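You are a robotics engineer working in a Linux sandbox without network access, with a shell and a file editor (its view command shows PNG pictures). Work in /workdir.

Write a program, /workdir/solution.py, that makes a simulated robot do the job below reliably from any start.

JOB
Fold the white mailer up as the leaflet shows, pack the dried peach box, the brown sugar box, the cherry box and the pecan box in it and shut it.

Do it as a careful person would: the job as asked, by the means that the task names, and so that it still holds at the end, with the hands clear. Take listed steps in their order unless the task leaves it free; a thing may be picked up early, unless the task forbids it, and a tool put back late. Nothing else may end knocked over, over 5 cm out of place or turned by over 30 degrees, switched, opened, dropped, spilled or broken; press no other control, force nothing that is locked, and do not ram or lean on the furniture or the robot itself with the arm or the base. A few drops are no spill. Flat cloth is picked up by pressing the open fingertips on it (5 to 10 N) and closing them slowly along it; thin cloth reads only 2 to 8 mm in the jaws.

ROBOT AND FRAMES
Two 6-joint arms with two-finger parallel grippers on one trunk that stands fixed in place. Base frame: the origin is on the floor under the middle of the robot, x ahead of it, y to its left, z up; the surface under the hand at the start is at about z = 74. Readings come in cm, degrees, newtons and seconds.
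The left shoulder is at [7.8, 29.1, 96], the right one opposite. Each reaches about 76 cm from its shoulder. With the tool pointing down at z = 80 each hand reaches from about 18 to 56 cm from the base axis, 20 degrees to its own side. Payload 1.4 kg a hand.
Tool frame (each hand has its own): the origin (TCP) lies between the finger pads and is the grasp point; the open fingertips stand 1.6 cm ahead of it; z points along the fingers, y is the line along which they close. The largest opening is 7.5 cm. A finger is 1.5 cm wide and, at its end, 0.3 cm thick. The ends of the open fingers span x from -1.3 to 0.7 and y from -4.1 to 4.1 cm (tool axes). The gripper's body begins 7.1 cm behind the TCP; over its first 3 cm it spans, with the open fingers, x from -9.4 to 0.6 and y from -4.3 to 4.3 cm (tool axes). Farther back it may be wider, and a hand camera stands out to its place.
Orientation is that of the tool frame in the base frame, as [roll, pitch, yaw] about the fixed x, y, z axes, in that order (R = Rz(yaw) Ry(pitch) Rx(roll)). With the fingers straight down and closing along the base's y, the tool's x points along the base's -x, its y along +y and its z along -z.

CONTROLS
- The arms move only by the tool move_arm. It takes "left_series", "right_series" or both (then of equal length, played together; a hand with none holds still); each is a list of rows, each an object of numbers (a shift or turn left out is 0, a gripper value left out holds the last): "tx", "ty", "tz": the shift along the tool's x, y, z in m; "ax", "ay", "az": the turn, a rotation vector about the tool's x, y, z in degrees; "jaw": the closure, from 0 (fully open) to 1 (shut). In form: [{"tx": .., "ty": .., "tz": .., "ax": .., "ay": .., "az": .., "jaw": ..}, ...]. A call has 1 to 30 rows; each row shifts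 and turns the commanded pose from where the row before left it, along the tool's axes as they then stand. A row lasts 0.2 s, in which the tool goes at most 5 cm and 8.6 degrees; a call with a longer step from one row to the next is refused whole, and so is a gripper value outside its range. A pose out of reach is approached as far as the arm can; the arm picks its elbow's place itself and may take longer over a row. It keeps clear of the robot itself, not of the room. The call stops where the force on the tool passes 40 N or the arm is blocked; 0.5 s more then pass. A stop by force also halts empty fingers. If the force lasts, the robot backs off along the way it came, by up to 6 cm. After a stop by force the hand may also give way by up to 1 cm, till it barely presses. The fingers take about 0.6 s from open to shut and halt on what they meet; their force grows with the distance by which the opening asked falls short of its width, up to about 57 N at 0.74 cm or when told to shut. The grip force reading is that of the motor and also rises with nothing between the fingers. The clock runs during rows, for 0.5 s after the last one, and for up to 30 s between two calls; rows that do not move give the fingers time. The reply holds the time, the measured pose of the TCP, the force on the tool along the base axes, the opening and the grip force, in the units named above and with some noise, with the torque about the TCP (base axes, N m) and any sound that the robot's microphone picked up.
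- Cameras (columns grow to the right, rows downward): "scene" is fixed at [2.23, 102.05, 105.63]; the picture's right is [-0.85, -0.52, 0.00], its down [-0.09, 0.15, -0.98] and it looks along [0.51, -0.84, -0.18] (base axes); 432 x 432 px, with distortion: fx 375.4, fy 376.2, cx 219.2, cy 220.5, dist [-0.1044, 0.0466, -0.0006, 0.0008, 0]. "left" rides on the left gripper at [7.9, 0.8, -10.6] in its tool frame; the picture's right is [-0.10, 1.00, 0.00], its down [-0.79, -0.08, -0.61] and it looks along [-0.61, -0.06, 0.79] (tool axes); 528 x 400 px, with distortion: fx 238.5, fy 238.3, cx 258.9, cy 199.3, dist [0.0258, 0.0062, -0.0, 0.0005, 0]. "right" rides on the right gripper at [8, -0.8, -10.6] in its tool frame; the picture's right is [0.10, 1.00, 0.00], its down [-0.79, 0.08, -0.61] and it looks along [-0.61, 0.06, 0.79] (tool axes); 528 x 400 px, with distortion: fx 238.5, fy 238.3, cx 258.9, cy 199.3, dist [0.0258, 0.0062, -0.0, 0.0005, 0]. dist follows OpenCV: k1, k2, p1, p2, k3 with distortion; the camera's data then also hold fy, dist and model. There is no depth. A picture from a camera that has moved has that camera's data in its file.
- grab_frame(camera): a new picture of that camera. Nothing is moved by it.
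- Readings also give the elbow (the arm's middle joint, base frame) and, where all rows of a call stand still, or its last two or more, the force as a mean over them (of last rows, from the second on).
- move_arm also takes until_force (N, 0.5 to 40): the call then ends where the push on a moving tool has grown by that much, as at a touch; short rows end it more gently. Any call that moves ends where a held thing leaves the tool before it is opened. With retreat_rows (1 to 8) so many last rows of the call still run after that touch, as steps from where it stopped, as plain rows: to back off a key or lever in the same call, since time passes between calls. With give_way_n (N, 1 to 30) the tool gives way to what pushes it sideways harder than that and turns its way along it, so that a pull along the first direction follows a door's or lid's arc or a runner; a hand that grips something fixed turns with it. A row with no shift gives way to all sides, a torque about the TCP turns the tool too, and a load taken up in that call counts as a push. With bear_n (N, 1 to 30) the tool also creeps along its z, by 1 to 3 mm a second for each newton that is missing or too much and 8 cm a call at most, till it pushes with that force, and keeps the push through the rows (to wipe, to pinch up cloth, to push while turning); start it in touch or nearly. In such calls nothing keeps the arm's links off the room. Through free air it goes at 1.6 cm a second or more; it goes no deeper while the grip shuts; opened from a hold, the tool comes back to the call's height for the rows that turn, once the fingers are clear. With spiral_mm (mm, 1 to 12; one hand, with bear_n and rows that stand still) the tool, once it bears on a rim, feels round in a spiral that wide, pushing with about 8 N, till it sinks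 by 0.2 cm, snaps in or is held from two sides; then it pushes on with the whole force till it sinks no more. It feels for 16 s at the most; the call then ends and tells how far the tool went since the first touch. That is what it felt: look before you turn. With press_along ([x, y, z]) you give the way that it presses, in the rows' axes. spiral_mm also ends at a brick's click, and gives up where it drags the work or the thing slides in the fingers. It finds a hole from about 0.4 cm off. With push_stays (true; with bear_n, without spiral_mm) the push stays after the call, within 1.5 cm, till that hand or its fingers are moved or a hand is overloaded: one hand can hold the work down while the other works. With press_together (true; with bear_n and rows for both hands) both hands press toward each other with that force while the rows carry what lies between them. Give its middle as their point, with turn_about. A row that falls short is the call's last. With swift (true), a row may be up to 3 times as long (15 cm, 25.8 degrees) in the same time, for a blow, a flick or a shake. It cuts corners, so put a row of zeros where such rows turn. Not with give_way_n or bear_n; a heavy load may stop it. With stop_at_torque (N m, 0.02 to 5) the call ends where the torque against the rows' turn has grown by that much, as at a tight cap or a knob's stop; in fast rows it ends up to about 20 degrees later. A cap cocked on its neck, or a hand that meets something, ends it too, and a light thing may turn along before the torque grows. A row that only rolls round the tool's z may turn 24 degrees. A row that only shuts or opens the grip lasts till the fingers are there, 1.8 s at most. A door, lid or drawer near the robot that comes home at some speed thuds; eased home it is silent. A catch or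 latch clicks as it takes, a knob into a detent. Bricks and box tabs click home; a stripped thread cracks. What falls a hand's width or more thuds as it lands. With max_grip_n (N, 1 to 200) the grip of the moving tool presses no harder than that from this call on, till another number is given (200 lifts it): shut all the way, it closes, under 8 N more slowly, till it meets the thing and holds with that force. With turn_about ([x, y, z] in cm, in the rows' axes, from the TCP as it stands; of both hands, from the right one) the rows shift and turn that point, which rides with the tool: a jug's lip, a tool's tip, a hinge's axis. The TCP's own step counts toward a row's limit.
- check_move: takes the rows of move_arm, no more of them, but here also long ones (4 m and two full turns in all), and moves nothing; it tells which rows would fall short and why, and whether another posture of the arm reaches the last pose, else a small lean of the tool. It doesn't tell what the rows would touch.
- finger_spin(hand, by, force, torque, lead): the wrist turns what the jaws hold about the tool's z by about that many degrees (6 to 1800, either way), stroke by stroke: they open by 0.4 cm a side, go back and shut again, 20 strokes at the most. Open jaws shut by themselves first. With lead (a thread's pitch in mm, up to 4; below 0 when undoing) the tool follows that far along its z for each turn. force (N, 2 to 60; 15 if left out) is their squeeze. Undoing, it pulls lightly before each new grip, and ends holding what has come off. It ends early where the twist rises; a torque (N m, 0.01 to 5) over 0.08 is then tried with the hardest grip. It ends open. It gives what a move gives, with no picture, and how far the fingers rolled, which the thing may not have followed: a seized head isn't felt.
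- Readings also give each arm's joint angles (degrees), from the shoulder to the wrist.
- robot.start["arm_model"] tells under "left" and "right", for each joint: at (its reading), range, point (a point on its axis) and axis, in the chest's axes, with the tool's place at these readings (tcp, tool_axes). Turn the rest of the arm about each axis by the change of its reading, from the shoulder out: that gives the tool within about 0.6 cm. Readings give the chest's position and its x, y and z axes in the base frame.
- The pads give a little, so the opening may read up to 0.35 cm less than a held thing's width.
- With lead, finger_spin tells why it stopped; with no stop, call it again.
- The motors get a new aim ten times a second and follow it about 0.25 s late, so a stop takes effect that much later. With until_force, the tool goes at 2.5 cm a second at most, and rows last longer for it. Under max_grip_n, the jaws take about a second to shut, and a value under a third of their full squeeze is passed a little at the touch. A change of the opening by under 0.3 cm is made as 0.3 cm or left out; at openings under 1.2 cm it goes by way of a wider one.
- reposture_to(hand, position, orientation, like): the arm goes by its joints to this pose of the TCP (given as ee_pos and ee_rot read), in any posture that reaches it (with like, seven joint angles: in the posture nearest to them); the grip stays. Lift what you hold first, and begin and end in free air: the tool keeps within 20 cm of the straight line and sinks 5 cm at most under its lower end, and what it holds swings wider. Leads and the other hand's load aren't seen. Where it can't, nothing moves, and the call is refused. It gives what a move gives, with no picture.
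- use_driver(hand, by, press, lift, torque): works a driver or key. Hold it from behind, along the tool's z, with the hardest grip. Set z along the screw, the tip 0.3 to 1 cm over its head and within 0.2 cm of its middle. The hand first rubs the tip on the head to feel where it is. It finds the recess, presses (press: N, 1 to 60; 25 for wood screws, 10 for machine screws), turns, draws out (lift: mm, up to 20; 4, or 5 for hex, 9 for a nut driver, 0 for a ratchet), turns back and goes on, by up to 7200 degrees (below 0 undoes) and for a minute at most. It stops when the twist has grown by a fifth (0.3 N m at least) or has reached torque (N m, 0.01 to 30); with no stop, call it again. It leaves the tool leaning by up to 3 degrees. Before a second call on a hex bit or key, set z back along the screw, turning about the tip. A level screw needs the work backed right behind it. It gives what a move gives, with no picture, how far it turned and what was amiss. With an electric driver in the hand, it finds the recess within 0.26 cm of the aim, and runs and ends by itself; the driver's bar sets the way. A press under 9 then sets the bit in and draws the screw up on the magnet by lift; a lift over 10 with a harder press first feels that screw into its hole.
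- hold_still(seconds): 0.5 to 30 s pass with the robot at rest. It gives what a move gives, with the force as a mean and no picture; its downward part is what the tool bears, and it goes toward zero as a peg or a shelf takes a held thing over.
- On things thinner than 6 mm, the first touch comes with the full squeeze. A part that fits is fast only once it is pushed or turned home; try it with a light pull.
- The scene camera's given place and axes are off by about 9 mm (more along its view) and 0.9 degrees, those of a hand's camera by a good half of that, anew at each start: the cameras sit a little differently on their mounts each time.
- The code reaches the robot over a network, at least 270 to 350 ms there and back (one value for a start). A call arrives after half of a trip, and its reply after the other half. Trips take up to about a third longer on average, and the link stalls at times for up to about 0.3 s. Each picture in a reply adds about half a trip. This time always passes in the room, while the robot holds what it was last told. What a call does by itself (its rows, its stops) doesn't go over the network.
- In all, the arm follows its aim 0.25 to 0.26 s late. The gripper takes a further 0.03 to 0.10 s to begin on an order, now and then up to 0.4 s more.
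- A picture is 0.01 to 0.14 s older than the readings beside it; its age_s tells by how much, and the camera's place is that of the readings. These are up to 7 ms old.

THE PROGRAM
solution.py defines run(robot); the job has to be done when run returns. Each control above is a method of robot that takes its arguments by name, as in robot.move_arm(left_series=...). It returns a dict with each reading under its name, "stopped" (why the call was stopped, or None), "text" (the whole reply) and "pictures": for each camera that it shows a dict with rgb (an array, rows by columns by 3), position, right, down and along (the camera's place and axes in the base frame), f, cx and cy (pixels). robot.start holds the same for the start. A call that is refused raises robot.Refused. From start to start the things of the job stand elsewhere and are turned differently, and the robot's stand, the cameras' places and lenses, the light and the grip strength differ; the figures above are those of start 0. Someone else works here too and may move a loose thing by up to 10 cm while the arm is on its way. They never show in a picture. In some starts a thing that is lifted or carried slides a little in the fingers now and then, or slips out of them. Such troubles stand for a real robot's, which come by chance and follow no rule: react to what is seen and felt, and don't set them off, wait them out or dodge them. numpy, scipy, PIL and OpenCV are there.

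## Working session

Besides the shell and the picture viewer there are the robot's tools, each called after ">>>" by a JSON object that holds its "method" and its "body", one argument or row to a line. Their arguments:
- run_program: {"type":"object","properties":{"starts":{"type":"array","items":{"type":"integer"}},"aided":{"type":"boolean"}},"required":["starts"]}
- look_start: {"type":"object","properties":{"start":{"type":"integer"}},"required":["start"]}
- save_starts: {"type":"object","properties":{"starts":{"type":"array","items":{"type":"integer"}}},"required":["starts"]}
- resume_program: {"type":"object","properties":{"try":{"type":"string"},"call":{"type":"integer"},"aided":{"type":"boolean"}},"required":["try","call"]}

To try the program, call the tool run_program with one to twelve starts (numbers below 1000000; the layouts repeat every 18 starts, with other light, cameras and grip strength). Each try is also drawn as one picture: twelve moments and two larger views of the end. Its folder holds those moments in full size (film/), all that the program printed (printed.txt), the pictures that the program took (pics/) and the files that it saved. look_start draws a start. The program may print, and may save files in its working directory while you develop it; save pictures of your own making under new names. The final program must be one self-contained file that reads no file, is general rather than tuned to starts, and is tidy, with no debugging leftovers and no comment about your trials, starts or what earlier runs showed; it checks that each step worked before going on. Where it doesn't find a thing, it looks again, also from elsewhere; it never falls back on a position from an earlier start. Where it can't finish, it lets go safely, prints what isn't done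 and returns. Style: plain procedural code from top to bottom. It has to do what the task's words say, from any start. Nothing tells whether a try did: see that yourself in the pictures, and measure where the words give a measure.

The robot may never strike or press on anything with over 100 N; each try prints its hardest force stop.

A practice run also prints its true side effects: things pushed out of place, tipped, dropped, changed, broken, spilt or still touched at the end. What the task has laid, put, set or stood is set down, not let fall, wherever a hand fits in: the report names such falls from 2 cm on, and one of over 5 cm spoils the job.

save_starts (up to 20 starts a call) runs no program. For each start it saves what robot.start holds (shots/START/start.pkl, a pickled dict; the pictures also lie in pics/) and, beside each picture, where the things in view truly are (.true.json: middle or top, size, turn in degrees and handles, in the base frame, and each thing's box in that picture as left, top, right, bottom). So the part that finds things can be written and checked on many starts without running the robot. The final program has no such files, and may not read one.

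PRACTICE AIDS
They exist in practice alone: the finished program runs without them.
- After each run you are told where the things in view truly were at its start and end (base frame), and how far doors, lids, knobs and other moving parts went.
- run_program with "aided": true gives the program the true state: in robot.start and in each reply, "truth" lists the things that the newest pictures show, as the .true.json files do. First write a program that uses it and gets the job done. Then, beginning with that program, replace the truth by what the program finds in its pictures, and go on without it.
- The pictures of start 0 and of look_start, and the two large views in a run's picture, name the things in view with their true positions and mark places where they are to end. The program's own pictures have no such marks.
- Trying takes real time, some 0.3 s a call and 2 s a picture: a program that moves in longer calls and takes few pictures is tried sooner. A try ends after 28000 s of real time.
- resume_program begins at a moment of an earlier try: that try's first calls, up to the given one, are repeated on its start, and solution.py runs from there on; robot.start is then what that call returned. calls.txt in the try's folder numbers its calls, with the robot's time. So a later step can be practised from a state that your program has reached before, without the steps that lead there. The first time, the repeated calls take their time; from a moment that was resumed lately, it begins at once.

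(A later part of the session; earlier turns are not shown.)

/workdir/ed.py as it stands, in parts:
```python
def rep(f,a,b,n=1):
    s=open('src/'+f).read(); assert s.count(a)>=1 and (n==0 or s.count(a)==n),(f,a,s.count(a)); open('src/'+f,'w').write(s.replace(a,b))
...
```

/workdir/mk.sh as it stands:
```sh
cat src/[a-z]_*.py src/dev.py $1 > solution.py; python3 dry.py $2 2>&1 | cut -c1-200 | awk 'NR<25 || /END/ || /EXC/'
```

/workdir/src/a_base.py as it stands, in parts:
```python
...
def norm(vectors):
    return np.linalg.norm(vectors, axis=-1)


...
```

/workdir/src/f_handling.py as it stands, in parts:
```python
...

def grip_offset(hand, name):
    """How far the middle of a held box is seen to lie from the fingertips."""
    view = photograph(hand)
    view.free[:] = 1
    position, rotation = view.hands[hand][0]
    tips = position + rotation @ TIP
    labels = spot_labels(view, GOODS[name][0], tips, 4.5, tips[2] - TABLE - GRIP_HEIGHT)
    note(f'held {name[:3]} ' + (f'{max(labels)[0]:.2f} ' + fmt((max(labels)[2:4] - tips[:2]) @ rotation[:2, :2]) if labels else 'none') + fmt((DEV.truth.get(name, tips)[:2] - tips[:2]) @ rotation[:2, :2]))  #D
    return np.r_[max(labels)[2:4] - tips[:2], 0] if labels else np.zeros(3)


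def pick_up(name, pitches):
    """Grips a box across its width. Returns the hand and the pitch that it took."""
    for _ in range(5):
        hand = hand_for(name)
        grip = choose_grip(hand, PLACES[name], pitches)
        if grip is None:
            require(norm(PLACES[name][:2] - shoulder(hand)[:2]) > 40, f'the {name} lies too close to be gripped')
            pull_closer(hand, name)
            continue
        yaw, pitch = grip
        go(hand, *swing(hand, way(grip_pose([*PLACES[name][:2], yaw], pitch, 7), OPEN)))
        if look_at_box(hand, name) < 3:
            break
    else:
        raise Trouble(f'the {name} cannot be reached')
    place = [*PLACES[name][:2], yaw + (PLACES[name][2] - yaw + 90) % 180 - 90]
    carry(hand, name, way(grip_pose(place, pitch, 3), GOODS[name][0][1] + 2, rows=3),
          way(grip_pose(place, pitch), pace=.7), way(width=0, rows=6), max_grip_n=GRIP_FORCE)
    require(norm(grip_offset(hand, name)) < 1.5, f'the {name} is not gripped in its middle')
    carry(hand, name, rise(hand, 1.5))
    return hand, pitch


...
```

```bash
cd /workdir; cat src/i_pack.py src/j_lid.py src/k_job.py src/dev.py; cat x0.py; cat x1.py
```

```text
# ---------------------------------------------------------------- packing

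def slide_mailer(place):
    """Takes the folded mailer between the open hands, by its side walls, and slides it to a place."""
    def wall(hand, gap, height=3.5, **more):
        return at(hand, [0, WIDTH + HALF + gap, height], leaning(0, 38, 90), (.6, 0, 1.6), width=OPEN, **more)

    move({hand: swing(hand, wall(hand, 8, 12)) for hand in HANDS})
    move({hand: [wall(hand, 3), wall(hand, 0, rows=4), press(hand, [0, -5])] for hand in HANDS})
    note('walls', *HANDS)  #D
    assume_place(place)
    move({hand: [wall(hand, 0, push=[0, -5], rows=14), way(rows=2)] for hand in HANDS})
    note('slid', *HANDS)  #D
    move({hand: [wall(hand, .5, push=0, rows=3), wall(hand, 5)] for hand in HANDS})
    look()


def bring_mailer_to(place):
    achieve('slide the mailer', lambda _: (abs(mailer_place() - place) < [1.5, 2, 6]).all(), slide_mailer, place)


def in_mailer(name):
    """Where a box is in the mailer's frame."""
    origin, axes = frame(MAILER)
    return (PLACES[name][:2] - origin[:2]) @ axes[:2, :2]


def is_packed(name):
    return (abs(in_mailer(name)) < [DEPTH - 1.5, WIDTH - 2]).all()


def pack(name):
    """Lays a large box on the mailer's floor, or a small one on a large one, on the side that is still free."""
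    def slot(lift):
        return at(hand, [.5 * (size == LARGE), 3.3 * side * SIDE[hand], base + GRIP_HEIGHT + lift], leaning(pitch), pace=2)

    size = GOODS[name][0]
    base = 2 * HALF + (LARGE[2] if size == SMALL else 0)
    if choose_grip(hand_for(name), PLACES[name], [PACKING_PITCH[size]]) is None:
        park(name)
    hand, pitch = pick_up(name, [PACKING_PITCH[size]])
    taken = [np.sign(in_mailer(each)[1]) for each in GOODS if GOODS[each][0] == size and is_packed(each)]
    side = -taken[0] if taken else SIDE[hand]
    carry(hand, name, rise(hand, 1.5))
    carry(hand, name, *swing(hand, at(hand, [-2, 22, 4], leaning(pitch))))
    carry(hand, name, at(hand, [-1.5, 19, 11], leaning(pitch)), slot(10 - base))
    PLACES[name] = np.array([*(slot(0).pose[0] + slot(0).pose[1] @ TIP)[:2], MAILER['yaw']])
    slid = np.clip(grip_offset(hand, name), -1.5, 1.5) * [.7, 0, 0]
    carry(hand, name, way((slot(9.5 - base).pose[0] - slid, slot(0).pose[1]), rows=2))
    set_down(hand, name, (slot(0).pose[0] - slid, slot(0).pose[1]))
    look_at_box(hand, name, base)
    note('put ' + fmt(in_mailer(name)) + fmt(DEV.truth.get(name, [])))  #D
    look()


# ---------------------------------------------------------------- shutting the lid

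WING_PLACE = (31, 0, 0)


def on_lid(lid, along, aside=0, flap=0, out=0):
    """A point on the outside of the lid, or out on its flap."""
    return [DEPTH, aside, HEIGHT + HALF] + rot_y(-90 - lid) @ [along, 0, 0] + rot_y(-90 - lid - flap) @ [out, 0, -HALF]


def fingertip(hand, point, pitch=0, roll=35, finger=0, width=0, **more):
    """A waypoint for the far (1) or near (-1) fingertip of a hand that reaches in from its side."""
    return at(hand, point, leaning(pitch, roll, -90), (0, finger * width / 2, 1.6), width=width, **more)


def wings_are_in():
    return MAILER['lid'] > 35 and min(MAILER['left wing'], MAILER['right wing']) > 75


def fold_wings():
    """Folds both wings square, and brings the lid down by them until they are between the side walls."""
    def wing(hand, lid, angle, out=4.2, beside=0.0, deeper=0.0, lift=0.0, **more):
        point, attitude = on_wing(90, lid, angle, 48, 6.8, out)
        return at(hand, point + attitude @ [0, beside, deeper] + lift * UP, attitude, **more)

    bring_mailer_to(WING_PLACE)
    lid, place = MAILER['lid'] + MAILER['back'] - 90, mailer_place()
    beside = {hand: 3.4 * np.tan(np.radians(38 - MAILER[hand + ' wing'])) for hand in HANDS}
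    move({hand: swing(hand, at(hand, [2, 22, 18], leaning(5), width=OPEN)) for hand in HANDS})
    move({hand: [wing(hand, lid, 38, 8, beside[hand], 2), wing(hand, lid, 38, 4.2, beside[hand], pace=1),
                 way(width=2.5, rows=2), wing(hand, lid, 38, width=0, rows=4), way(rows=2)] for hand in HANDS})
    note('grip', *HANDS)  #D
    require(all(opening(hand) > .08 for hand in HANDS), "the lid's wings are not in the hands")
    # The angles of lid and wings, how far the mailer is slid away and lifted, and the torque.
    keys = [(lid, 38, 0, 0, 0), (-30, 90, 2.5, .8, -3), (0, 91, 7, 1, -8), (20, 91, 11, 1, -11), (39, 91, 13, .5, -12)]
    for pair in zip(keys, keys[1:]):
        plans = {hand: [] for hand in HANDS}
        for lid, angle, away, lift, torque in through(pair, 10):
            assume_place(place + [away, 0, 0])
            for hand in HANDS:
                plans[hand].append(wing(hand, lid, angle, lift=lift, push=[.5, 0, .7, 0, torque], rows=1))
        move(plans)
        pair[1][0] in (0, 39) and note('wings', *HANDS)  #D

    let_go('right', 2)
    go('right', back_off('right', 4), at('right', [-5, 16, 14], leaning(65)), at('right', [-3, 20, 20], leaning(30)))
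    go('right', fingertip('right', [0, 16, 27], 0, 35, 1, 5.5), fingertip('right', [1.5, 1, 25], 0, 35, 1, OPEN),
       fingertip('right', on_lid(33, 11.3, 1) + [1, 0, 2], 0, 25, 1, OPEN),
       fingertip('right', on_lid(36, 11.3, 1), 0, 25, 1, 5, push=[-1, 0, -2], rows=3))
    note('on', 'right')  #D
    let_go('left', 2)
    go('left', back_off('left', 4), at('left', [-5, 16, 14], leaning(65)), at('left', [-7, 26, 22], leaning(20)))
    ways = []
    for *place, lid in np.linspace([*mailer_place(), 38], [*WORK_PLACE, 50], 12):
        assume_place(place)
        ways.append(fingertip('right', on_lid(lid, 11.3, 1), 0, 25, 1, 7.4 * sin(lid) + .7, push=[-1, 0, -4], rows=1))
    go('right', *ways)
    go('right', *[fingertip('right', on_lid(lid, 11.3, 1), 0, 25, 1, OPEN, push=-5 * UP, rows=1) for lid in range(53, 78, 4)])
    note('down', 'right')  #D
    lift_off('right', 9)
    look({'lid': 58, 'left wing': 88, 'right wing': 88})


def crease_flap():
    """Holds the lid down and bends its flap over the front wall."""
    hand, holder = 'right', 'left'

    def on_flap(angle, force, radius=4.3, **more):
        return fingertip(hand, [-DEPTH, 0, 7.6] + rot_y(-angle) @ [-radius, 0, 0], 5 + .3 * angle,
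                         push=-force * rot_y(-angle) @ UP, **more)

    bring_mailer_to(WORK_PLACE)
    go(holder, fingertip(holder, on_lid(MAILER['lid'], 9, 2) + 4 * UP), fingertip(holder, on_lid(MAILER['lid'] - 4, 9, 1.5)))
    go(holder, *[fingertip(holder, on_lid(lid, 9, 1.5), push=-3 * UP, rows=1) for lid in np.linspace(MAILER['lid'], 88, 9)])
    go(holder, fingertip(holder, on_lid(58, 9, 2), push=0, rows=4), fingertip(holder, [3.5, 1.5, 11]))
    move({holder: [fingertip(holder, [3.5, 1, 7.8], push=-5 * UP, rows=6), press(holder, -12 * UP)],
          hand: [fingertip(hand, [-10.5, 12, 20], 5), fingertip(hand, [-10.5, 1, 17], 5)]})
    note('hold', holder)  #D
    go(hand, on_flap(-12, 0, pace=1.5), on_flap(-4, 3, rows=2))
    go(hand, *[on_flap(angle, 6, rows=1) for angle in range(5, 51, 5)])
    note('bent', hand)  #D
    wait(3)
    go(hand, *[on_flap(angle, 0, rows=1) for angle in range(45, 10, -10)], on_flap(0, 0, 9))
    lift_off(holder, 4)
    look({'lid': 71, 'flap': 27})


def flap_is_in():
    return MAILER['lid'] > 59 and MAILER['flap'] > 75


def tuck_flap():
    """Folds the flap under the lid, and leads its edge in behind the front wall. The other hand backs the mailer."""
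    hand, holder = 'right', 'left'

    def on_edge(lid, flap, force, **more):
        return at(hand, on_lid(lid, LID, -.5, flap, FLAP), leaning(20, 35, -90), (0, .73, -.2), width=0, push=[force], **more)

    def on_face(lid, flap, force, width, **more):
        return fingertip(hand, on_lid(lid, LID, -.5, flap, 4.2), 38, 35, -1, width, push=-force * rot_y(90 - lid - flap) @ UP, **more)

    def lead(waypoint, keys):
        for pair in zip(keys, keys[1:]):
            move({hand: [waypoint(*key, rows=1) for key in through(pair, 6)], holder: [press(holder, [-pair[1][2]], 6)]})
            note(f'{pair[1]}', hand)  #D

    bring_mailer_to(WORK_PLACE)
    lid, flap = MAILER['lid'], MAILER['flap']
    move({holder: [fingertip(holder, [9, -.5, 14]), fingertip(holder, [8.3, -.5, 5], -4), fingertip(holder, [7.2, -.5, 5], -4, rows=3)],
          hand: [fingertip(hand, [-15, 8, 18], 20)]})
    if lid > 56:
        go(hand, fingertip(hand, [-14.4, -.5, 9], 13), on_edge(lid, flap, 0, pace=1))
        lead(on_edge, [(lid, flap, 0), (64, max(55, flap + 10), 2), (58, 80, 2), (54, 100, 2), (52, 112, 2)])
        wait(2)
        lead(on_edge, [(52, 112, 2), (50, 50, 0)])
    go(hand, fingertip(hand, [-14, 0, 15], 30), on_face(50, 35, 0, 6))
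    note('ready', hand)  #D
    lead(on_face, [(50, 35, 0, 6), (50, 65, 0, 6), (50, 90, 1, 6), (50, 115, 3, 6), (58, 115, 3, 4.5), (68, 107, 2, 4.5)])
    move({hand: [on_face(68, 100, 0, 6, rows=4), fingertip(hand, [-9, 0, 12], 38, 35, -1, OPEN)], holder: [press(holder, 0, 4)]})
    go(holder, fingertip(holder, [8.3, -.5, 6]))
    look({'lid': 64, 'flap': 100})


def lid_is_shut():
    return MAILER['lid'] + MAILER['back'] > 176 and flap_is_in() and wings_are_in()


def press_lid():
    go('right', fingertip('right', [-3.5, 1, 18], 5, 25), fingertip('right', [-3.5, 1, 14], 5, 25),
       fingertip('right', [-4.5, 1, 7.7], 5, 25, push=-8 * UP, pace=1))
    note('press', 'right')  #D
    lift_off('right', 8)
    look({'lid': 90, 'flap': 88})


# ---------------------------------------------------------------- the job

def free_hands():
    """Sets down a box that is still held, lets go of everything and takes the hands clear."""
    for hand, arm in ARM.items():
        let_go(hand, arm.width)
        for _ in range(20):
            if arm.width == 0 and opening(hand) > 4 and where(hand)[2] > GRIP_HEIGHT + .3 and felt_force(hand)[2] > -4:
                go(hand, rise(hand, -.7))
        let_go(hand, min(opening(hand) + 2.5, OPEN) if opening(hand) > .08 else 0)
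    for hand in HANDS:
        with suppress(Trouble):
            go(hand, back_off(hand, 3))
    withdraw()
    with suppress(LINK.robot.Refused):
        regain_commands()


def achieve(goal, is_done, step, *arguments, look_again=look):
    """Repeats a step until what is seen shows that it has worked."""
    for _ in range(TRIES):
        if is_done(*arguments):
            return
        try:
            step(*arguments)
            require(is_done(*arguments), 'the pictures show that it has not worked')
        except (Trouble, LINK.robot.Refused) as trouble:
            print(f'While trying to {goal}: {trouble}')
            note(f'TROUBLE {trouble}'[:70] + ' ' + '>'.join(f'{x.name}:{x.lineno}' for x in traceback.extract_tb(trouble.__traceback__)[1:4]))  #D
            free_hands()
            look_again()
    if not is_done(*arguments):
        raise Unfinished(f'failed to {goal}')


def set_boxes_aside():
    PLACES.clear()
    achieve('find the boxes', lambda: len(PLACES) == len(GOODS), lambda: survey(GOODS), look_again=stand_aside)
    for name in sorted(GOODS, key=lambda each: PLACES[each][0]):
        achieve(f'set the {name} aside', is_parked, park, name, look_again=lambda: survey([name]))


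def make_room():
    achieve('find the flat mailer', lambda: MAILER['x'] > 0, calibrate, look_again=stand_aside)
    set_boxes_aside()
    snap('parked')  #D


def fold_mailer():
    def look_around():
        set_boxes_aside()
        look()

    steps = [('raise the back wall', back_wall_is_up, raise_back_wall),
             ('raise the front wall', front_wall_is_up, raise_front_wall)]
    for hand in HANDS:
        steps += [(f'fold the {hand} ears in', ears_are_in, fold_ears, hand),
                  (f'lock the {hand} wall', wall_is_locked, roll_side_wall, hand)]
    for step in steps:
        achieve(*step, look_again=look_around)


def pack_boxes():
    for name in GOODS:
        achieve(f'pack the {name}', is_packed, pack, name, look_again=lambda: (look(), survey([name])))


def shut_mailer():
    achieve('fold the wings in', wings_are_in, fold_wings)
    achieve('crease the flap', lambda: MAILER['flap'] > 17, crease_flap)
    achieve('tuck the flap in', flap_is_in, tuck_flap)
    achieve('press the lid shut', lid_is_shut, press_lid)


def run(robot):
    connect(robot)
    stages = [('clear the room for folding', make_room), ('fold the mailer', fold_mailer),
              ('pack the boxes', pack_boxes), ('shut the mailer', shut_mailer)]
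    for i, (_, stage) in enumerate(stages):
        try:
            stage()
        except (Unfinished, Trouble, robot.Refused) as reason:
            print(f'Stopped: {reason}. Not done: ' + ', '.join(goal for goal, _ in stages[i:]) + '.')
            note(f'UNFINISHED {reason}')  #D
            with suppress(Trouble, robot.Refused):
                free_hands()
            return
    print('The mailer is folded, packed and shut.')
    note('DONE')  #D


# ================= development only
import pickle, copy, traceback, time
np.set_printoptions(precision=2, suppress=True, linewidth=200)
DEV = SimpleNamespace(out=[], views=[], snaps={}, calls=0, truth={}, shown={}, dry=False, q={}, log=[])
SHORT = {'front': 'F', 'back': 'B', 'lid': 'L', 'flap': 'T'}; LONG = {'front wall': 'front', 'back wall': 'back', 'lid': 'lid', 'tuck flap': 'flap'}
for s_ in HANDS:
    for n_, m_, a_ in (('front ear', 'front ear', 'fe'), ('back ear', 'back ear', 'be'), ('outer wall', 'outer', 'O'), ('wall top', 'top', 't'), ('inner wall', 'inner', 'I'), ('lid wing', 'wing', 'W')):
        SHORT[f'{s_} {m_}'] = s_[0] + a_; LONG[f'{s_} {n_}'] = f'{s_} {m_}'
def take_truth(r):
    t = r.get('truth') or []; t = t if isinstance(t, list) else t['things']; T = {x['name'].replace('white mailer ', ''): x for x in t}; out = {}
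    for n, x in T.items():
        if n in LONG: out[LONG[n]] = x['now']
        if n.endswith(' box'): out[n] = (*x['centre'], x['yaw'], x['tilt'])
    for n, off, turn in (('left outer wall', (0, 9.83, 0), 0), ('right outer wall', (0, -9.83, 0), 180), ('front wall', (-6.15, 0, 0), -90), ('back wall', (6.15, 0, 0), 90)):
        if n in T:
            y = (np.degrees(np.arctan2(T[n]['axis'][1], T[n]['axis'][0])) + turn + 180) % 360 - 180; c = T[n]['pivot'] - rot_z(y) @ off; out.update(x=c[0], y=c[1], yaw=y, z=c[2])
    if 'white mailer' in T: m = T['white mailer']; out.update(x=m['centre'][0], y=m['centre'][1], z=m['centre'][2]); out.setdefault('yaw', m['yaw'] + 90)
    DEV.fresh = out; DEV.truth.update(out)
class Spy:
    def __init__(s, robot): s.robot = robot; s.start = robot.start; s.Refused = robot.Refused; take_truth(robot.start)
    def __getattr__(s, n):
        def f(**k):
            r = getattr(s.robot, n)(**k); DEV.calls += 1; take_truth(r); DEV.heard = getattr(DEV, 'heard', '') + ' '.join(l for l in r.get('text', '').splitlines() if 'heard' in l)
            DEV.log.append((DEV.calls, n, {a: b for a, b in r.items() if a not in ('pictures', 'truth')}, dict(DEV.fresh), {h: dict(vars(ARM[h])) for h in HANDS}, state())); return r
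        return f
def fmt(v, d=1): return '(' + ' '.join(f'{x:.{d}f}' for x in v) + ')'
def note(s, *hs):
    T = DEV.truth; M = frame(MAILER)[1]
    for n, a in SHORT.items():
        if abs(T.get(n, 0) - DEV.shown.get(n, 0)) > (.9 if len(a) == 1 else 2.5): s += f' {a}={T[n]:.0f}'; DEV.shown[n] = T[n]
    if 'x' in T:
        m = np.array([T['x'], T['y'], T['z'] - 74.1, T['yaw'] / 5])
        if abs(m - DEV.shown.get('m', 0)).max() > .25: s += ' M' + fmt(m * [1, 1, 1, 5]); DEV.shown['m'] = m
    for h in hs: s += f" {h[0]}{fmt(where(h))} e{fmt(mirror(h) @ M.T @ (present_pose(h)[0] - ARM[h].pose[0]))} F{fmt(mirror(h) @ M.T @ felt_force(h), 0)}" + (f' w{opening(h)}' if opening(h) > .05 else '')
    DEV.out.append(f"{DEV.calls} {s} {getattr(DEV, 'heard', '')}"); DEV.heard = ''
def state(): return copy.deepcopy({k: globals()[k] for k in ('MAILER', 'PLACES', 'PACKED', 'LOCKED') if k in globals()})
def snap(name): DEV.snaps[DEV.calls] = copy.deepcopy(({h: vars(ARM[h]) for h in HANDS}, state())); note('== ' + name)
def dev_view(hand, picture, readings):
    DEV.views.append(dict(call=DEV.calls, hand=hand, picture=picture, readings=readings, truth=dict(DEV.truth), fresh=dict(DEV.fresh), mailer=dict(MAILER)))
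def dev_joints(hand, joints, pose): DEV.q[hand] = joints; DEV.dry and DEV.dry.joints(hand, joints, pose)
def dev_tracks(tracks): DEV.dry and DEV.dry.tracks(tracks)
def restore(robot):
    import glob
    key = lambda r: (list(r.get('left_ee_pos', [])), list(r.get('right_ee_pos', [])))
    for f in sorted(glob.glob('/workdir/runs/*/calls.pkl'))[::-1]:
        L = pickle.load(open(f, 'rb')); m = [e[0] for e in L['log'] if abs(e[2].get('t', -9) - robot.start['t']) < .3 and np.abs(np.subtract(key(e[2]), key(robot.start))).max() < .06] if L['cam'] == L['cam'] else []
        if m: break
    call = m[0]; DEV.log = [e for e in L['log'] if e[0] <= call]
    later = [c for c in L['snaps'] if c >= call and all(e[1] == 'grab_frame' for e in L['log'] if call < e[0] <= c)]
    arm, more = L['snaps'][later[0]] if later else ({h: dict(DEV.log[-1][4][h], command=L['log'][len(DEV.log)][4][h]['command']) for h in HANDS}, DEV.log[-1][5])
    DEV.snaps = {c: s for c, s in L['snaps'].items() if c < call}; DEV.snaps[call] = copy.deepcopy((arm, more))
    for h in HANDS: vars(ARM[h]).update(arm[h]); DEV.q[h] = inverse(h, ARM[h].command)
    LINK.robot = robot; LINK.reply = [e[2] for e in DEV.log if 'left_ee_pos' in e[2]][-1]; DEV.calls = call
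    for e in DEV.log: DEV.truth.update(e[3])
    globals().update(more); note('from ' + f.split('/')[-2])
real_run = globals().get('run')
def run(robot):
    t0 = time.time(), time.process_time()
    try: (globals().get('main') or real_run)(Spy(robot))
    except Exception as e:
        DEV.out.append(f'EXC {DEV.calls} {repr(e)[:200]} ' + '>'.join(f'{x.name}:{x.lineno}' for x in traceback.extract_tb(e.__traceback__)[1:]))
    DEV.out.append(f'END real {time.time() - t0[0]:.0f} cpu {time.process_time() - t0[1]:.0f}')
    if DEV.dry: return
    pickle.dump(dict(views=DEV.views, snaps=DEV.snaps, log=DEV.log, arm={h: vars(ARM[h]) for h in HANDS}), open('log.pkl', 'wb')); pickle.dump(dict(snaps=DEV.snaps, log=DEV.log, cam=0), open('calls.pkl', 'wb')); open('o.txt', 'w').write('\n'.join(DEV.out) + '\n')
def dev_look(expected):
    if DEV.dry: return
    if not hasattr(DEV, 'gauge'):
        e = [e for e in DEV.log if e[5]['MAILER']['x']][0]; t = {}; [t.update(x[3]) for x in DEV.log if x[0] <= e[0]]; DEV.gauge = {k: e[5]['MAILER'][k] - t.get(k, 0) for k in ('x', 'y', 'yaw')}
    w = traceback.extract_stack()[-3].name; DEV.views[-1]['look'] = dict(expected=expected, gauge=DEV.gauge, where=w); T = DEV.truth
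    if DEV.fresh:
        d = [MAILER[k] - T[k] - DEV.gauge[k] for k in ('x', 'y', 'yaw')]
        bad = ([fmt(d)] if abs(np.array(d) / [.45, .45, 1.5]).max() > 1 else []) + [f'{a}{MAILER[k] - T.get(k, 0):+.0f}' for k, a in SHORT.items() if a[1:] not in ('t', 'I') and abs(MAILER[k] - T.get(k, 0)) > (2.5 if a in 'FBL' else 5 if a == 'T' else 9)]
        if bad: w += ' [look ' + ' '.join(bad) + ']'
    else: DEV.truth.update(MAILER, z=74.1)
    snap(w)
def main(robot):
    restore(robot)
    roll_side_wall('left')
```

```bash
cd /workdir; export OMP_NUM_THREADS=1; cat ed.py; python3 - <<'E'
from ed import *
rep('src/f_handling.py','def grip_offset(hand, name):\n    """How far the middle of a held box is seen to lie from the fingertips."""','def grip_offset(hand, name, radius):\n    """How far the middle of a held box is seen to lie from the fingertips, if within a radius."""')
rep('src/f_handling.py','tips, 4.5, tips[2]','tips, radius, tips[2]')
rep('src/f_handling.py','norm(grip_offset(hand, name)) < 1.5','norm(grip_offset(hand, name, 4.5)) < 1.5')
rep('src/i_pack.py','grip_offset(hand, name)','grip_offset(hand, name, 2.5)')
E
grep -n grip_offset src/*.py; sh mk.sh x0.py | grep -v FAR
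```

```text
def rep(f,a,b,n=1):
    s=open('src/'+f).read(); assert s.count(a)>=1 and (n==0 or s.count(a)==n),(f,a,s.count(a)); open('src/'+f,'w').write(s.replace(a,b))
def cut(f,a,b,new):
    s=open('src/'+f).read(); i=s.index(a); j=s.index(b,i+1) if b else len(s); open('src/'+f,'w').write(s[:i]+new+s[j:])
src/f_handling.py:89:def grip_offset(hand, name):
src/f_handling.py:118:    require(norm(grip_offset(hand, name)) < 1.5, f'the {name} is not gripped in its middle')
src/i_pack.py:48:    slid = np.clip(grip_offset(hand, name), -1.5, 1.5) * [.7, 0, 0]
The mailer is folded, packed and shut.
SLAB make_room:1738>set_boxes_aside:1733>park:963>set_down:931>carry:925 4.0 right 1
SLAB make_room:1738>set_boxes_aside:1733>park:963>set_down:932 3.0 right 6
SLAB fold_mailer:1753>raise_front_wall:1345 3.9 left 9
END real 11 cpu 11 732
Traceback (most recent call last):
  File "<stdin>", line 2, in <module>
  File "/workdir/ed.py", line 2, in rep
    s=open('src/'+f).read(); assert s.count(a)>=1 and (n==0 or s.count(a)==n),(f,a,s.count(a)); open('src/'+f,'w').write(s.replace(a,b))
      ~~~~^^^^^^^^^^
FileNotFoundError: [Errno 2] No such file or directory: 'src/src/f_handling.py'
```

```bash
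cd /workdir; export OMP_NUM_THREADS=1; python3 - <<'E'
from ed import *
rep('f_handling.py','def grip_offset(hand, name):\n    """How far the middle of a held box is seen to lie from the fingertips."""','def grip_offset(hand, name, radius):\n    """How far the middle of a held box is seen to lie from the fingertips, if within a radius."""')
rep('f_handling.py','tips, 4.5, tips[2]','tips, radius, tips[2]')
rep('f_handling.py','norm(grip_offset(hand, name)) < 1.5','norm(grip_offset(hand, name, 4.5)) < 1.5')
rep('i_pack.py','grip_offset(hand, name)','grip_offset(hand, name, 2.5)')
E
grep -n grip_offset src/*.py; sh mk.sh x0.py | grep -v FAR; cp -r src old/src_100; cat o.sh g.sh
```

```text
src/f_handling.py:89:def grip_offset(hand, name, radius):
src/f_handling.py:118:    require(norm(grip_offset(hand, name, 4.5)) < 1.5, f'the {name} is not gripped in its middle')
src/i_pack.py:48:    slid = np.clip(grip_offset(hand, name, 2.5), -1.5, 1.5) * [.7, 0, 0]
The mailer is folded, packed and shut.
SLAB make_room:1738>set_boxes_aside:1733>park:963>set_down:931>carry:925 4.0 right 1
SLAB make_room:1738>set_boxes_aside:1733>park:963>set_down:932 3.0 right 6
SLAB fold_mailer:1753>raise_front_wall:1345 3.9 left 9
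END real 10 cpu 10 732
n=$(ls /workdir/runs | tail -1 | cut -c1-3); for d in /workdir/runs/${n}_*; do echo "# $d" | cut -c17-; cat $d/o.txt; done
# usage: g.sh RUNPREFIX regex
for d in /workdir/runs/$1*; do grep -E "$2" $d/o.txt | sed "s/^/$(echo $d | sed 's/.*start//'): /" | cut -c1-${3:-170}; done
```

>>> {"method": "run_program", "body": {
  "starts": [40,41,42,43,44,45,46,47,48,49,50,51],
  "aided": true
}}

```text
start 40: the program ran to its end; ended at 1329 s after 895 calls; force stops 0; side effects: none; picture: runs/100_start40/film.png
truly, at the start (base frame, cm): white mailer middle [35.0, 4.5, 74.1], turned -104.0 degrees; dried peach box middle [52.9, 28.7, 75.2], turned 97.0 degrees; white mailer inside top [35.4, 4.4, 74.3], turned -104.0 degrees; brown sugar box middle [48.5, -17.5, 75.2], turned -8.0 degrees; cherry box middle [50.8, 41.7, 75.0], turned 81.0 degrees; pecan box middle [63.7, -20.7, 75.0], turned 120.0 degrees; white mailer left front ear middle [28.6, 18.8, 74.1], turned to -0.0 degrees (shut 90.0, open 0.0); white mailer left wall top middle [39.3, 21.5, 74.2], turned to 0.0 degrees (shut 90.0, open 0.0); white mailer left outer wall middle [38.3, 17.6, 74.2], turned to 0.0 degrees (shut 90.0, open 0.0); white mailer left inner wall middle [40.2, 25.3, 74.2], turned to 0.0 degrees (shut 90.0, open 0.0); white mailer left back ear middle [47.4, 14.1, 74.2], turned to 0.0 degrees (shut 90.0, open 0.0); white mailer front wall middle [25.5, 6.9, 74.1], turned to 0.0 degrees (shut 90.0, open 0.0); white mailer back wall middle [44.5, 2.1, 74.2], turned to 0.0 degrees (shut 90.0, open 0.0); white mailer left lid wing middle [56.7, 10.9, 74.2], turned to 0.0 degrees (shut 90.0, open 0.0); white mailer right inner wall middle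 [29.7, -16.2, 74.2], turned to 0.0 degrees (shut 90.0, open 0.0); white mailer right front ear middle [22.6, -5.0, 74.2], turned to 0.0 degrees (shut 90.0, open 0.0)
truly, at the end (base frame, cm): white mailer middle [41.2, 0.1, 74.1], turned -90.0 degrees; dried peach box middle [41.8, 3.7, 75.5], turned -180.0 degrees; brown sugar box middle [41.5, -3.4, 75.5], turned 1.0 degrees; cherry box middle [41.3, 3.6, 77.7], turned 0.0 degrees; pecan box middle [41.1, -3.1, 77.7], turned 180.0 degrees; white mailer left lid wing middle [51.4, 11.3, 86.1], turned to 22.0 degrees (shut 90.0, open 0.0); white mailer right lid wing middle [51.9, -11.4, 85.4], turned to 1.2 degrees (shut 90.0, open 0.0); white mailer right wall top middle [41.2, -9.4, 81.4], turned to 93.5 degrees (shut 90.0, open 0.0); white mailer left wall top middle [41.3, 9.6, 81.4], turned to 92.8 degrees (shut 90.0, open 0.0); white mailer right outer wall middle [41.2, -9.7, 77.8], turned to 89.6 degrees (shut 90.0, open 0.0); white mailer left outer wall middle [41.3, 10.0, 77.8], turned to 89.6 degrees (shut 90.0, open 0.0); white mailer right inner wall middle [41.2, -9.0, 77.8], turned to 85.9 degrees (shut 90.0, open 0.0); white mailer left inner wall middle [41.3, 9.3, 77.8], turned to 86.7 degrees (shut 90.0, open 0.0); white mailer right front ear middle [37.8, -9.4, 77.7], turned to 89.6 degrees (shut 90.0, open 0.0); white mailer right back ear middle [44.6, -9.4, 77.7], turned to 89.6 degrees (shut 90.0, open 0.0); white mailer left front ear middle [37.9, 9.7, 77.7], turned to 89.6 degrees (shut 90.0, open 0.0)
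truly, parts that move: white mailer left front ear turns from 90 (shut) to 0 (open) degrees: -0 at the start, -75.9 to 165.1 on the way, 89.6 at the end; white mailer left wall top turns from 90 (shut) to 0 (open) degrees: 0 at the start, 0 to 97.6 on the way, 92.8 at the end; white mailer left outer wall turns from 90 (shut) to 0 (open) degrees: 0 at the start, 0 to 90.5 on the way, 89.6 at the end; white mailer left inner wall turns from 90 (shut) to 0 (open) degrees: 0 at the start, 0 to 110.2 on the way, 86.7 at the end; white mailer left back ear turns from 90 (shut) to 0 (open) degrees: 0 at the start, -78.9 to 163.4 on the way, 89.6 at the end; white mailer front wall turns from 90 (shut) to 0 (open) degrees: 0 at the start, 0 to 160.7 on the way, 89.5 at the end; white mailer back wall turns from 90 (shut) to 0 (open) degrees: 0 at the start, 0 to 161.8 on the way, 89.4 at the end; white mailer left lid wing turns from 90 (shut) to 0 (open) degrees: 0 at the start, 0 to 48.4 on the way, 22 at the end
While trying to slide the mailer: the pictures show that it has not worked
While trying to slide the mailer: the pictures show that it has not worked
While trying to slide the mailer: the pictures show that it has not worked
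While trying to slide the mailer: the pictures show that it has not worked
While trying to slide the mailer: the pictures show that it has not worked
Stopped: failed to slide the mailer. Not done: shut the mailer.

start 41: the program ran to its end; ended at 1344 s after 887 calls; force stops 0; side effects: none; picture: runs/100_start41/film.png
truly, at the start (base frame, cm): white mailer middle [39.6, -4.9, 74.1], turned -103.0 degrees; dried peach box middle [57.0, 34.0, 75.2], turned 83.0 degrees; white mailer inside top [40.0, -5.0, 74.3], turned -103.0 degrees; brown sugar box middle [52.3, -26.9, 75.2], turned 175.0 degrees; cherry box middle [50.6, 23.7, 75.0], turned 6.0 degrees; pecan box middle [33.8, -37.4, 75.0], turned -101.0 degrees; white mailer right outer wall middle [36.6, -18.1, 74.1], turned to -0.0 degrees (shut 90.0, open 0.0); white mailer right wall top middle [35.7, -21.9, 74.1], turned to 0.0 degrees (shut 90.0, open 0.0); white mailer right front ear middle [27.5, -14.7, 74.1], turned to -0.0 degrees (shut 90.0, open 0.0); white mailer right inner wall middle [34.9, -25.8, 74.1], turned to 0.0 degrees (shut 90.0, open 0.0); white mailer right back ear middle [46.3, -19.0, 74.1], turned to 0.0 degrees (shut 90.0, open 0.0); white mailer front wall middle [30.1, -2.7, 74.1], turned to 0.0 degrees (shut 90.0, open 0.0); white mailer back wall middle [49.2, -7.1, 74.1], turned to -0.0 degrees (shut 90.0, open 0.0); white mailer right lid wing middle [56.0, -20.4, 74.1], turned to 0.0 degrees (shut 90.0, open 0.0); white mailer lid middle [58.6, -9.2, 74.1], turned to -0.0 degrees (shut 90.0, open 0.0); white mailer left outer wall middle [42.6, 8.3, 74.1], turned to 0.0 degrees (shut 90.0, open 0.0)
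truly, at the end (base frame, cm): white mailer middle [41.6, 0.0, 74.1], turned -89.0 degrees; dried peach box middle [41.8, 3.8, 75.5], turned 1.0 degrees; brown sugar box middle [41.9, -3.6, 75.5], turned -178.0 degrees; cherry box middle [41.5, 3.7, 77.7], turned 2.0 degrees; pecan box middle [41.5, -3.3, 77.7], turned 1.0 degrees; white mailer left lid wing middle [51.6, 11.4, 86.0], turned to 21.1 degrees (shut 90.0, open 0.0); white mailer right lid wing middle [52.5, -11.3, 85.3], turned to 1.2 degrees (shut 90.0, open 0.0); white mailer right wall top middle [41.7, -9.5, 81.4], turned to 92.8 degrees (shut 90.0, open 0.0); white mailer left wall top middle [41.5, 9.5, 81.4], turned to 93.6 degrees (shut 90.0, open 0.0); white mailer right outer wall middle [41.7, -9.8, 77.8], turned to 89.6 degrees (shut 90.0, open 0.0); white mailer right inner wall middle [41.7, -9.1, 77.8], turned to 86.6 degrees (shut 90.0, open 0.0); white mailer left outer wall middle [41.5, 9.9, 77.8], turned to 89.6 degrees (shut 90.0, open 0.0); white mailer left inner wall middle [41.5, 9.2, 77.8], turned to 85.8 degrees (shut 90.0, open 0.0); white mailer right front ear middle [38.3, -9.5, 77.7], turned to 89.6 degrees (shut 90.0, open 0.0); white mailer right back ear middle [45.1, -9.4, 77.7], turned to 89.6 degrees (shut 90.0, open 0.0); white mailer left front ear middle [38.0, 9.5, 77.7], turned to 89.6 degrees (shut 90.0, open 0.0)
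truly, parts that move: white mailer right outer wall turns from 90 (shut) to 0 (open) degrees: -0 at the start, -0.4 to 90.4 on the way, 89.6 at the end; white mailer right wall top turns from 90 (shut) to 0 (open) degrees: 0 at the start, 0 to 99.8 on the way, 92.8 at the end; white mailer right front ear turns from 90 (shut) to 0 (open) degrees: -0 at the start, -74.4 to 165.2 on the way, 89.6 at the end; white mailer right inner wall turns from 90 (shut) to 0 (open) degrees: 0 at the start, 0 to 111.4 on the way, 86.6 at the end; white mailer right back ear turns from 90 (shut) to 0 (open) degrees: 0 at the start, -78.9 to 150.8 on the way, 89.6 at the end; white mailer front wall turns from 90 (shut) to 0 (open) degrees: 0 at the start, 0 to 160.2 on the way, 89.5 at the end; white mailer back wall turns from 90 (shut) to 0 (open) degrees: -0 at the start, -0 to 161.7 on the way, 89.6 at the end; white mailer right lid wing turns from 90 (shut) to 0 (open) degrees: 0 at the start, 0 to 4.2 on the way, 1.2 at the end
While trying to slide the mailer: the pictures show that it has not worked
While trying to slide the mailer: the pictures show that it has not worked
While trying to slide the mailer: the pictures show that it has not worked
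While trying to slide the mailer: the pictures show that it has not worked
While trying to slide the mailer: the pictures show that it has not worked
Stopped: failed to slide the mailer. Not done: shut the mailer.

start 42: the program ran to its end; ended at 1281 s after 899 calls; force stops 0; side effects: none; picture: runs/100_start42/film.png
truly, at the start (base frame, cm): white mailer middle [34.9, 3.4, 74.1], turned -72.0 degrees; dried peach box middle [46.0, 46.1, 75.2], turned 73.0 degrees; white mailer inside top [35.3, 3.6, 74.3], turned -72.0 degrees; brown sugar box middle [49.0, -23.8, 75.2], turned -106.0 degrees; cherry box middle [35.4, 35.2, 75.0], turned -123.0 degrees; pecan box middle [68.8, -11.3, 75.0], turned -26.0 degrees; white mailer right front ear middle [29.5, -11.2, 74.1], turned to -0.0 degrees (shut 90.0, open 0.0); white mailer left inner wall middle [28.4, 23.8, 74.1], turned to 0.0 degrees (shut 90.0, open 0.0); white mailer right outer wall middle [39.0, -9.4, 74.1], turned to -0.0 degrees (shut 90.0, open 0.0); white mailer left wall top middle [29.6, 20.1, 74.1], turned to 0.0 degrees (shut 90.0, open 0.0); white mailer front wall middle [25.6, 0.4, 74.1], turned to 0.0 degrees (shut 90.0, open 0.0); white mailer left back ear middle [40.4, 18.1, 74.1], turned to 0.0 degrees (shut 90.0, open 0.0); white mailer right wall top middle [40.3, -13.2, 74.1], turned to 0.0 degrees (shut 90.0, open 0.0); white mailer left outer wall middle [30.8, 16.3, 74.1], turned to 0.0 degrees (shut 90.0, open 0.0); white mailer right inner wall middle [41.5, -17.0, 74.1], turned to 0.0 degrees (shut 90.0, open 0.0); white mailer right back ear middle [47.9, -5.3, 74.1], turned to 0.0 degrees (shut 90.0, open 0.0)
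truly, at the end (base frame, cm): white mailer middle [40.9, -0.8, 74.1], turned -86.0 degrees; dried peach box middle [41.2, 3.2, 75.5], turned 2.0 degrees; brown sugar box middle [40.8, -4.3, 75.5], turned -178.0 degrees; cherry box middle [40.7, 3.3, 77.7], turned -177.0 degrees; pecan box middle [40.9, -4.1, 77.7], turned 2.0 degrees; white mailer left lid wing middle [50.4, 11.0, 86.0], turned to 20.9 degrees (shut 90.0, open 0.0); white mailer right lid wing middle [52.4, -11.6, 85.3], turned to 1.2 degrees (shut 90.0, open 0.0); white mailer right wall top middle [41.5, -10.4, 81.4], turned to 93.1 degrees (shut 90.0, open 0.0); white mailer left wall top middle [40.3, 8.7, 81.4], turned to 92.6 degrees (shut 90.0, open 0.0); white mailer right outer wall middle [41.5, -10.7, 77.8], turned to 89.6 degrees (shut 90.0, open 0.0); white mailer right inner wall middle [41.5, -10.0, 77.8], turned to 86.3 degrees (shut 90.0, open 0.0); white mailer left outer wall middle [40.3, 9.0, 77.8], turned to 89.6 degrees (shut 90.0, open 0.0); white mailer left inner wall middle [40.4, 8.3, 77.8], turned to 86.8 degrees (shut 90.0, open 0.0); white mailer right front ear middle [38.1, -10.6, 77.7], turned to 89.6 degrees (shut 90.0, open 0.0); white mailer right back ear middle [44.9, -10.1, 77.7], turned to 89.6 degrees (shut 90.0, open 0.0); white mailer left back ear middle [43.7, 8.9, 77.7], turned to 89.6 degrees (shut 90.0, open 0.0)
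truly, parts that move: white mailer right front ear turns from 90 (shut) to 0 (open) degrees: -0 at the start, -75.7 to 165 on the way, 89.6 at the end; white mailer left inner wall turns from 90 (shut) to 0 (open) degrees: 0 at the start, 0 to 107.2 on the way, 86.8 at the end; white mailer right outer wall turns from 90 (shut) to 0 (open) degrees: -0 at the start, -0.6 to 90.4 on the way, 89.6 at the end; white mailer left wall top turns from 90 (shut) to 0 (open) degrees: 0 at the start, 0 to 98.6 on the way, 92.6 at the end; white mailer front wall turns from 90 (shut) to 0 (open) degrees: 0 at the start, 0 to 160.6 on the way, 89.5 at the end; white mailer left back ear turns from 90 (shut) to 0 (open) degrees: 0 at the start, -78.9 to 161.8 on the way, 89.6 at the end; white mailer right wall top turns from 90 (shut) to 0 (open) degrees: 0 at the start, 0 to 99.8 on the way, 93.1 at the end; white mailer left outer wall turns from 90 (shut) to 0 (open) degrees: 0 at the start, 0 to 91.1 on the way, 89.6 at the end
While trying to slide the mailer: the pictures show that it has not worked
While trying to slide the mailer: the pictures show that it has not worked
While trying to slide the mailer: the pictures show that it has not worked
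While trying to slide the mailer: the pictures show that it has not worked
While trying to slide the mailer: the pictures show that it has not worked
Stopped: failed to slide the mailer. Not done: shut the mailer.

start 43: the program ran to its end; ended at 1307 s after 895 calls; force stops 0; side effects: none; picture: runs/100_start43/film.png
truly, at the start (base frame, cm): white mailer middle [29.0, -5.1, 74.1], turned -77.0 degrees; dried peach box middle [38.4, 25.6, 75.2], turned -87.0 degrees; white mailer inside top [29.4, -5.0, 74.3], turned -77.0 degrees; brown sugar box middle [38.9, -36.5, 75.2], turned 67.0 degrees; cherry box middle [55.5, 19.7, 75.0], turned -116.0 degrees; pecan box middle [53.0, -33.4, 75.0], turned 111.0 degrees; white mailer left outer wall middle [26.0, 8.1, 74.1], turned to 0.0 degrees (shut 90.0, open 0.0); white mailer left wall top middle [25.1, 11.9, 74.1], turned to 0.0 degrees (shut 90.0, open 0.0); white mailer left inner wall middle [24.3, 15.8, 74.1], turned to 0.0 degrees (shut 90.0, open 0.0); white mailer left front ear middle [16.8, 4.7, 74.1], turned to -0.0 degrees (shut 90.0, open 0.0); white mailer left back ear middle [35.7, 9.0, 74.1], turned to 0.0 degrees (shut 90.0, open 0.0); white mailer right wall top middle [32.8, -22.2, 74.1], turned to 0.0 degrees (shut 90.0, open 0.0); white mailer right inner wall middle [33.7, -26.0, 74.1], turned to 0.0 degrees (shut 90.0, open 0.0); white mailer right outer wall middle [32.0, -18.3, 74.1], turned to -0.0 degrees (shut 90.0, open 0.0); white mailer right front ear middle [22.3, -19.2, 74.1], turned to -0.0 degrees (shut 90.0, open 0.0); white mailer front wall middle [19.5, -7.3, 74.1], turned to 0.0 degrees (shut 90.0, open 0.0)
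truly, at the end (base frame, cm): white mailer middle [40.1, 0.0, 74.1], turned -90.0 degrees; dried peach box middle [40.7, 3.6, 75.5], turned 1.0 degrees; brown sugar box middle [40.6, -3.6, 75.5], turned -2.0 degrees; cherry box middle [40.3, 3.5, 77.7], turned -180.0 degrees; pecan box middle [40.4, -3.4, 77.7], turned -179.0 degrees; white mailer left lid wing middle [50.2, 11.2, 86.1], turned to 22.0 degrees (shut 90.0, open 0.0); white mailer right lid wing middle [50.9, -11.4, 85.4], turned to 1.2 degrees (shut 90.0, open 0.0); white mailer left wall top middle [40.1, 9.5, 81.4], turned to 92.9 degrees (shut 90.0, open 0.0); white mailer right wall top middle [40.1, -9.6, 81.4], turned to 92.9 degrees (shut 90.0, open 0.0); white mailer left outer wall middle [40.1, 9.8, 77.8], turned to 89.6 degrees (shut 90.0, open 0.0); white mailer right outer wall middle [40.1, -9.9, 77.8], turned to 89.6 degrees (shut 90.0, open 0.0); white mailer left inner wall middle [40.1, 9.1, 77.8], turned to 86.5 degrees (shut 90.0, open 0.0); white mailer right inner wall middle [40.1, -9.2, 77.8], turned to 86.6 degrees (shut 90.0, open 0.0); white mailer left back ear middle [43.5, 9.5, 77.7], turned to 89.6 degrees (shut 90.0, open 0.0); white mailer left front ear middle [36.7, 9.5, 77.7], turned to 89.6 degrees (shut 90.0, open 0.0); white mailer right front ear middle [36.7, -9.6, 77.7], turned to 89.6 degrees (shut 90.0, open 0.0)
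truly, parts that move: white mailer left outer wall turns from 90 (shut) to 0 (open) degrees: 0 at the start, 0 to 90.6 on the way, 89.6 at the end; white mailer left wall top turns from 90 (shut) to 0 (open) degrees: 0 at the start, 0 to 98.9 on the way, 92.9 at the end; white mailer left inner wall turns from 90 (shut) to 0 (open) degrees: 0 at the start, 0 to 109.9 on the way, 86.5 at the end; white mailer left front ear turns from 90 (shut) to 0 (open) degrees: -0 at the start, -77 to 163.6 on the way, 89.6 at the end; white mailer left back ear turns from 90 (shut) to 0 (open) degrees: 0 at the start, -78.9 to 164.4 on the way, 89.6 at the end; white mailer right wall top turns from 90 (shut) to 0 (open) degrees: 0 at the start, 0 to 99.8 on the way, 92.9 at the end; white mailer right inner wall turns from 90 (shut) to 0 (open) degrees: 0 at the start, 0 to 111.9 on the way, 86.6 at the end; white mailer right outer wall turns from 90 (shut) to 0 (open) degrees: -0 at the start, -0.3 to 90.4 on the way, 89.6 at the end
While trying to slide the mailer: the pictures show that it has not worked
While trying to slide the mailer: the pictures show that it has not worked
While trying to slide the mailer: the pictures show that it has not worked
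While trying to slide the mailer: the pictures show that it has not worked
While trying to slide the mailer: the pictures show that it has not worked
Stopped: failed to slide the mailer. Not done: shut the mailer.

start 44: the program ran to its end; ended at 1304 s after 891 calls; force stops 0; side effects: none; picture: runs/100_start44/film.png
truly, at the start (base frame, cm): white mailer middle [32.7, 4.1, 74.1], turned -80.0 degrees; dried peach box middle [43.3, 41.8, 75.2], turned -15.0 degrees; white mailer inside top [33.1, 4.2, 74.3], turned -80.0 degrees; brown sugar box middle [66.3, -23.3, 75.2], turned -114.0 degrees; cherry box middle [50.4, 32.1, 75.0], turned 45.0 degrees; pecan box middle [53.8, -26.1, 75.0], turned 8.0 degrees; white mailer left back ear middle [40.0, 17.9, 74.1], turned to 0.0 degrees (shut 90.0, open 0.0); white mailer left wall top middle [29.6, 21.4, 74.1], turned to 0.0 degrees (shut 90.0, open 0.0); white mailer left outer wall middle [30.3, 17.4, 74.1], turned to 0.0 degrees (shut 90.0, open 0.0); white mailer left inner wall middle [28.9, 25.2, 74.1], turned to 0.0 degrees (shut 90.0, open 0.0); white mailer left lid wing middle [49.8, 18.8, 74.1], turned to 0.0 degrees (shut 90.0, open 0.0); white mailer back wall middle [42.3, 5.8, 74.1], turned to -0.0 degrees (shut 90.0, open 0.0); white mailer left front ear middle [21.0, 14.5, 74.1], turned to -0.0 degrees (shut 90.0, open 0.0); white mailer lid middle [51.8, 7.5, 74.1], turned to -0.0 degrees (shut 90.0, open 0.0); white mailer front wall middle [23.0, 2.4, 74.1], turned to 0.0 degrees (shut 90.0, open 0.0); white mailer tuck flap middle [60.9, 9.1, 74.1], turned to -0.0 degrees (shut 90.0, open 0.0)
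truly, at the end (base frame, cm): white mailer middle [40.7, 0.3, 74.1], turned -93.0 degrees; dried peach box middle [41.4, 4.0, 75.5], turned -2.0 degrees; brown sugar box middle [40.8, -3.0, 75.5], turned 176.0 degrees; cherry box middle [40.9, 3.7, 77.7], turned -3.0 degrees; pecan box middle [40.5, -2.8, 77.7], turned -3.0 degrees; white mailer left lid wing middle [51.5, 11.0, 86.0], turned to 20.7 degrees (shut 90.0, open 0.0); white mailer right lid wing middle [50.9, -11.7, 85.3], turned to 1.2 degrees (shut 90.0, open 0.0); white mailer left wall top middle [41.2, 9.8, 81.4], turned to 93.5 degrees (shut 90.0, open 0.0); white mailer right wall top middle [40.2, -9.2, 81.4], turned to 93.1 degrees (shut 90.0, open 0.0); white mailer left outer wall middle [41.2, 10.1, 77.8], turned to 89.6 degrees (shut 90.0, open 0.0); white mailer left inner wall middle [41.1, 9.4, 77.8], turned to 85.9 degrees (shut 90.0, open 0.0); white mailer right outer wall middle [40.2, -9.6, 77.8], turned to 89.6 degrees (shut 90.0, open 0.0); white mailer left back ear middle [44.6, 9.6, 77.7], turned to 89.6 degrees (shut 90.0, open 0.0); white mailer left front ear middle [37.8, 10.0, 77.7], turned to 89.6 degrees (shut 90.0, open 0.0); white mailer right inner wall middle [40.2, -8.8, 77.8], turned to 86.4 degrees (shut 90.0, open 0.0); white mailer right front ear middle [36.8, -9.0, 77.7], turned to 89.6 degrees (shut 90.0, open 0.0)
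truly, parts that move: white mailer left back ear turns from 90 (shut) to 0 (open) degrees: 0 at the start, -78.9 to 162.5 on the way, 89.6 at the end; white mailer left wall top turns from 90 (shut) to 0 (open) degrees: 0 at the start, 0 to 97 on the way, 93.5 at the end; white mailer left outer wall turns from 90 (shut) to 0 (open) degrees: 0 at the start, 0 to 90.8 on the way, 89.6 at the end; white mailer left inner wall turns from 90 (shut) to 0 (open) degrees: 0 at the start, 0 to 111.3 on the way, 85.9 at the end; white mailer left lid wing turns from 90 (shut) to 0 (open) degrees: 0 at the start, 0 to 46.1 on the way, 20.7 at the end; white mailer back wall turns from 90 (shut) to 0 (open) degrees: -0 at the start, -0 to 162 on the way, 89.3 at the end; white mailer left front ear turns from 90 (shut) to 0 (open) degrees: -0 at the start, -76.2 to 163.3 on the way, 89.6 at the end; white mailer lid turns from 90 (shut) to 0 (open) degrees: -0 at the start, -90.2 to 9.2 on the way, -49.6 at the end
While trying to slide the mailer: the pictures show that it has not worked
While trying to slide the mailer: the pictures show that it has not worked
While trying to slide the mailer: the pictures show that it has not worked
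While trying to slide the mailer: the pictures show that it has not worked
While trying to slide the mailer: the pictures show that it has not worked
Stopped: failed to slide the mailer. Not done: shut the mailer.

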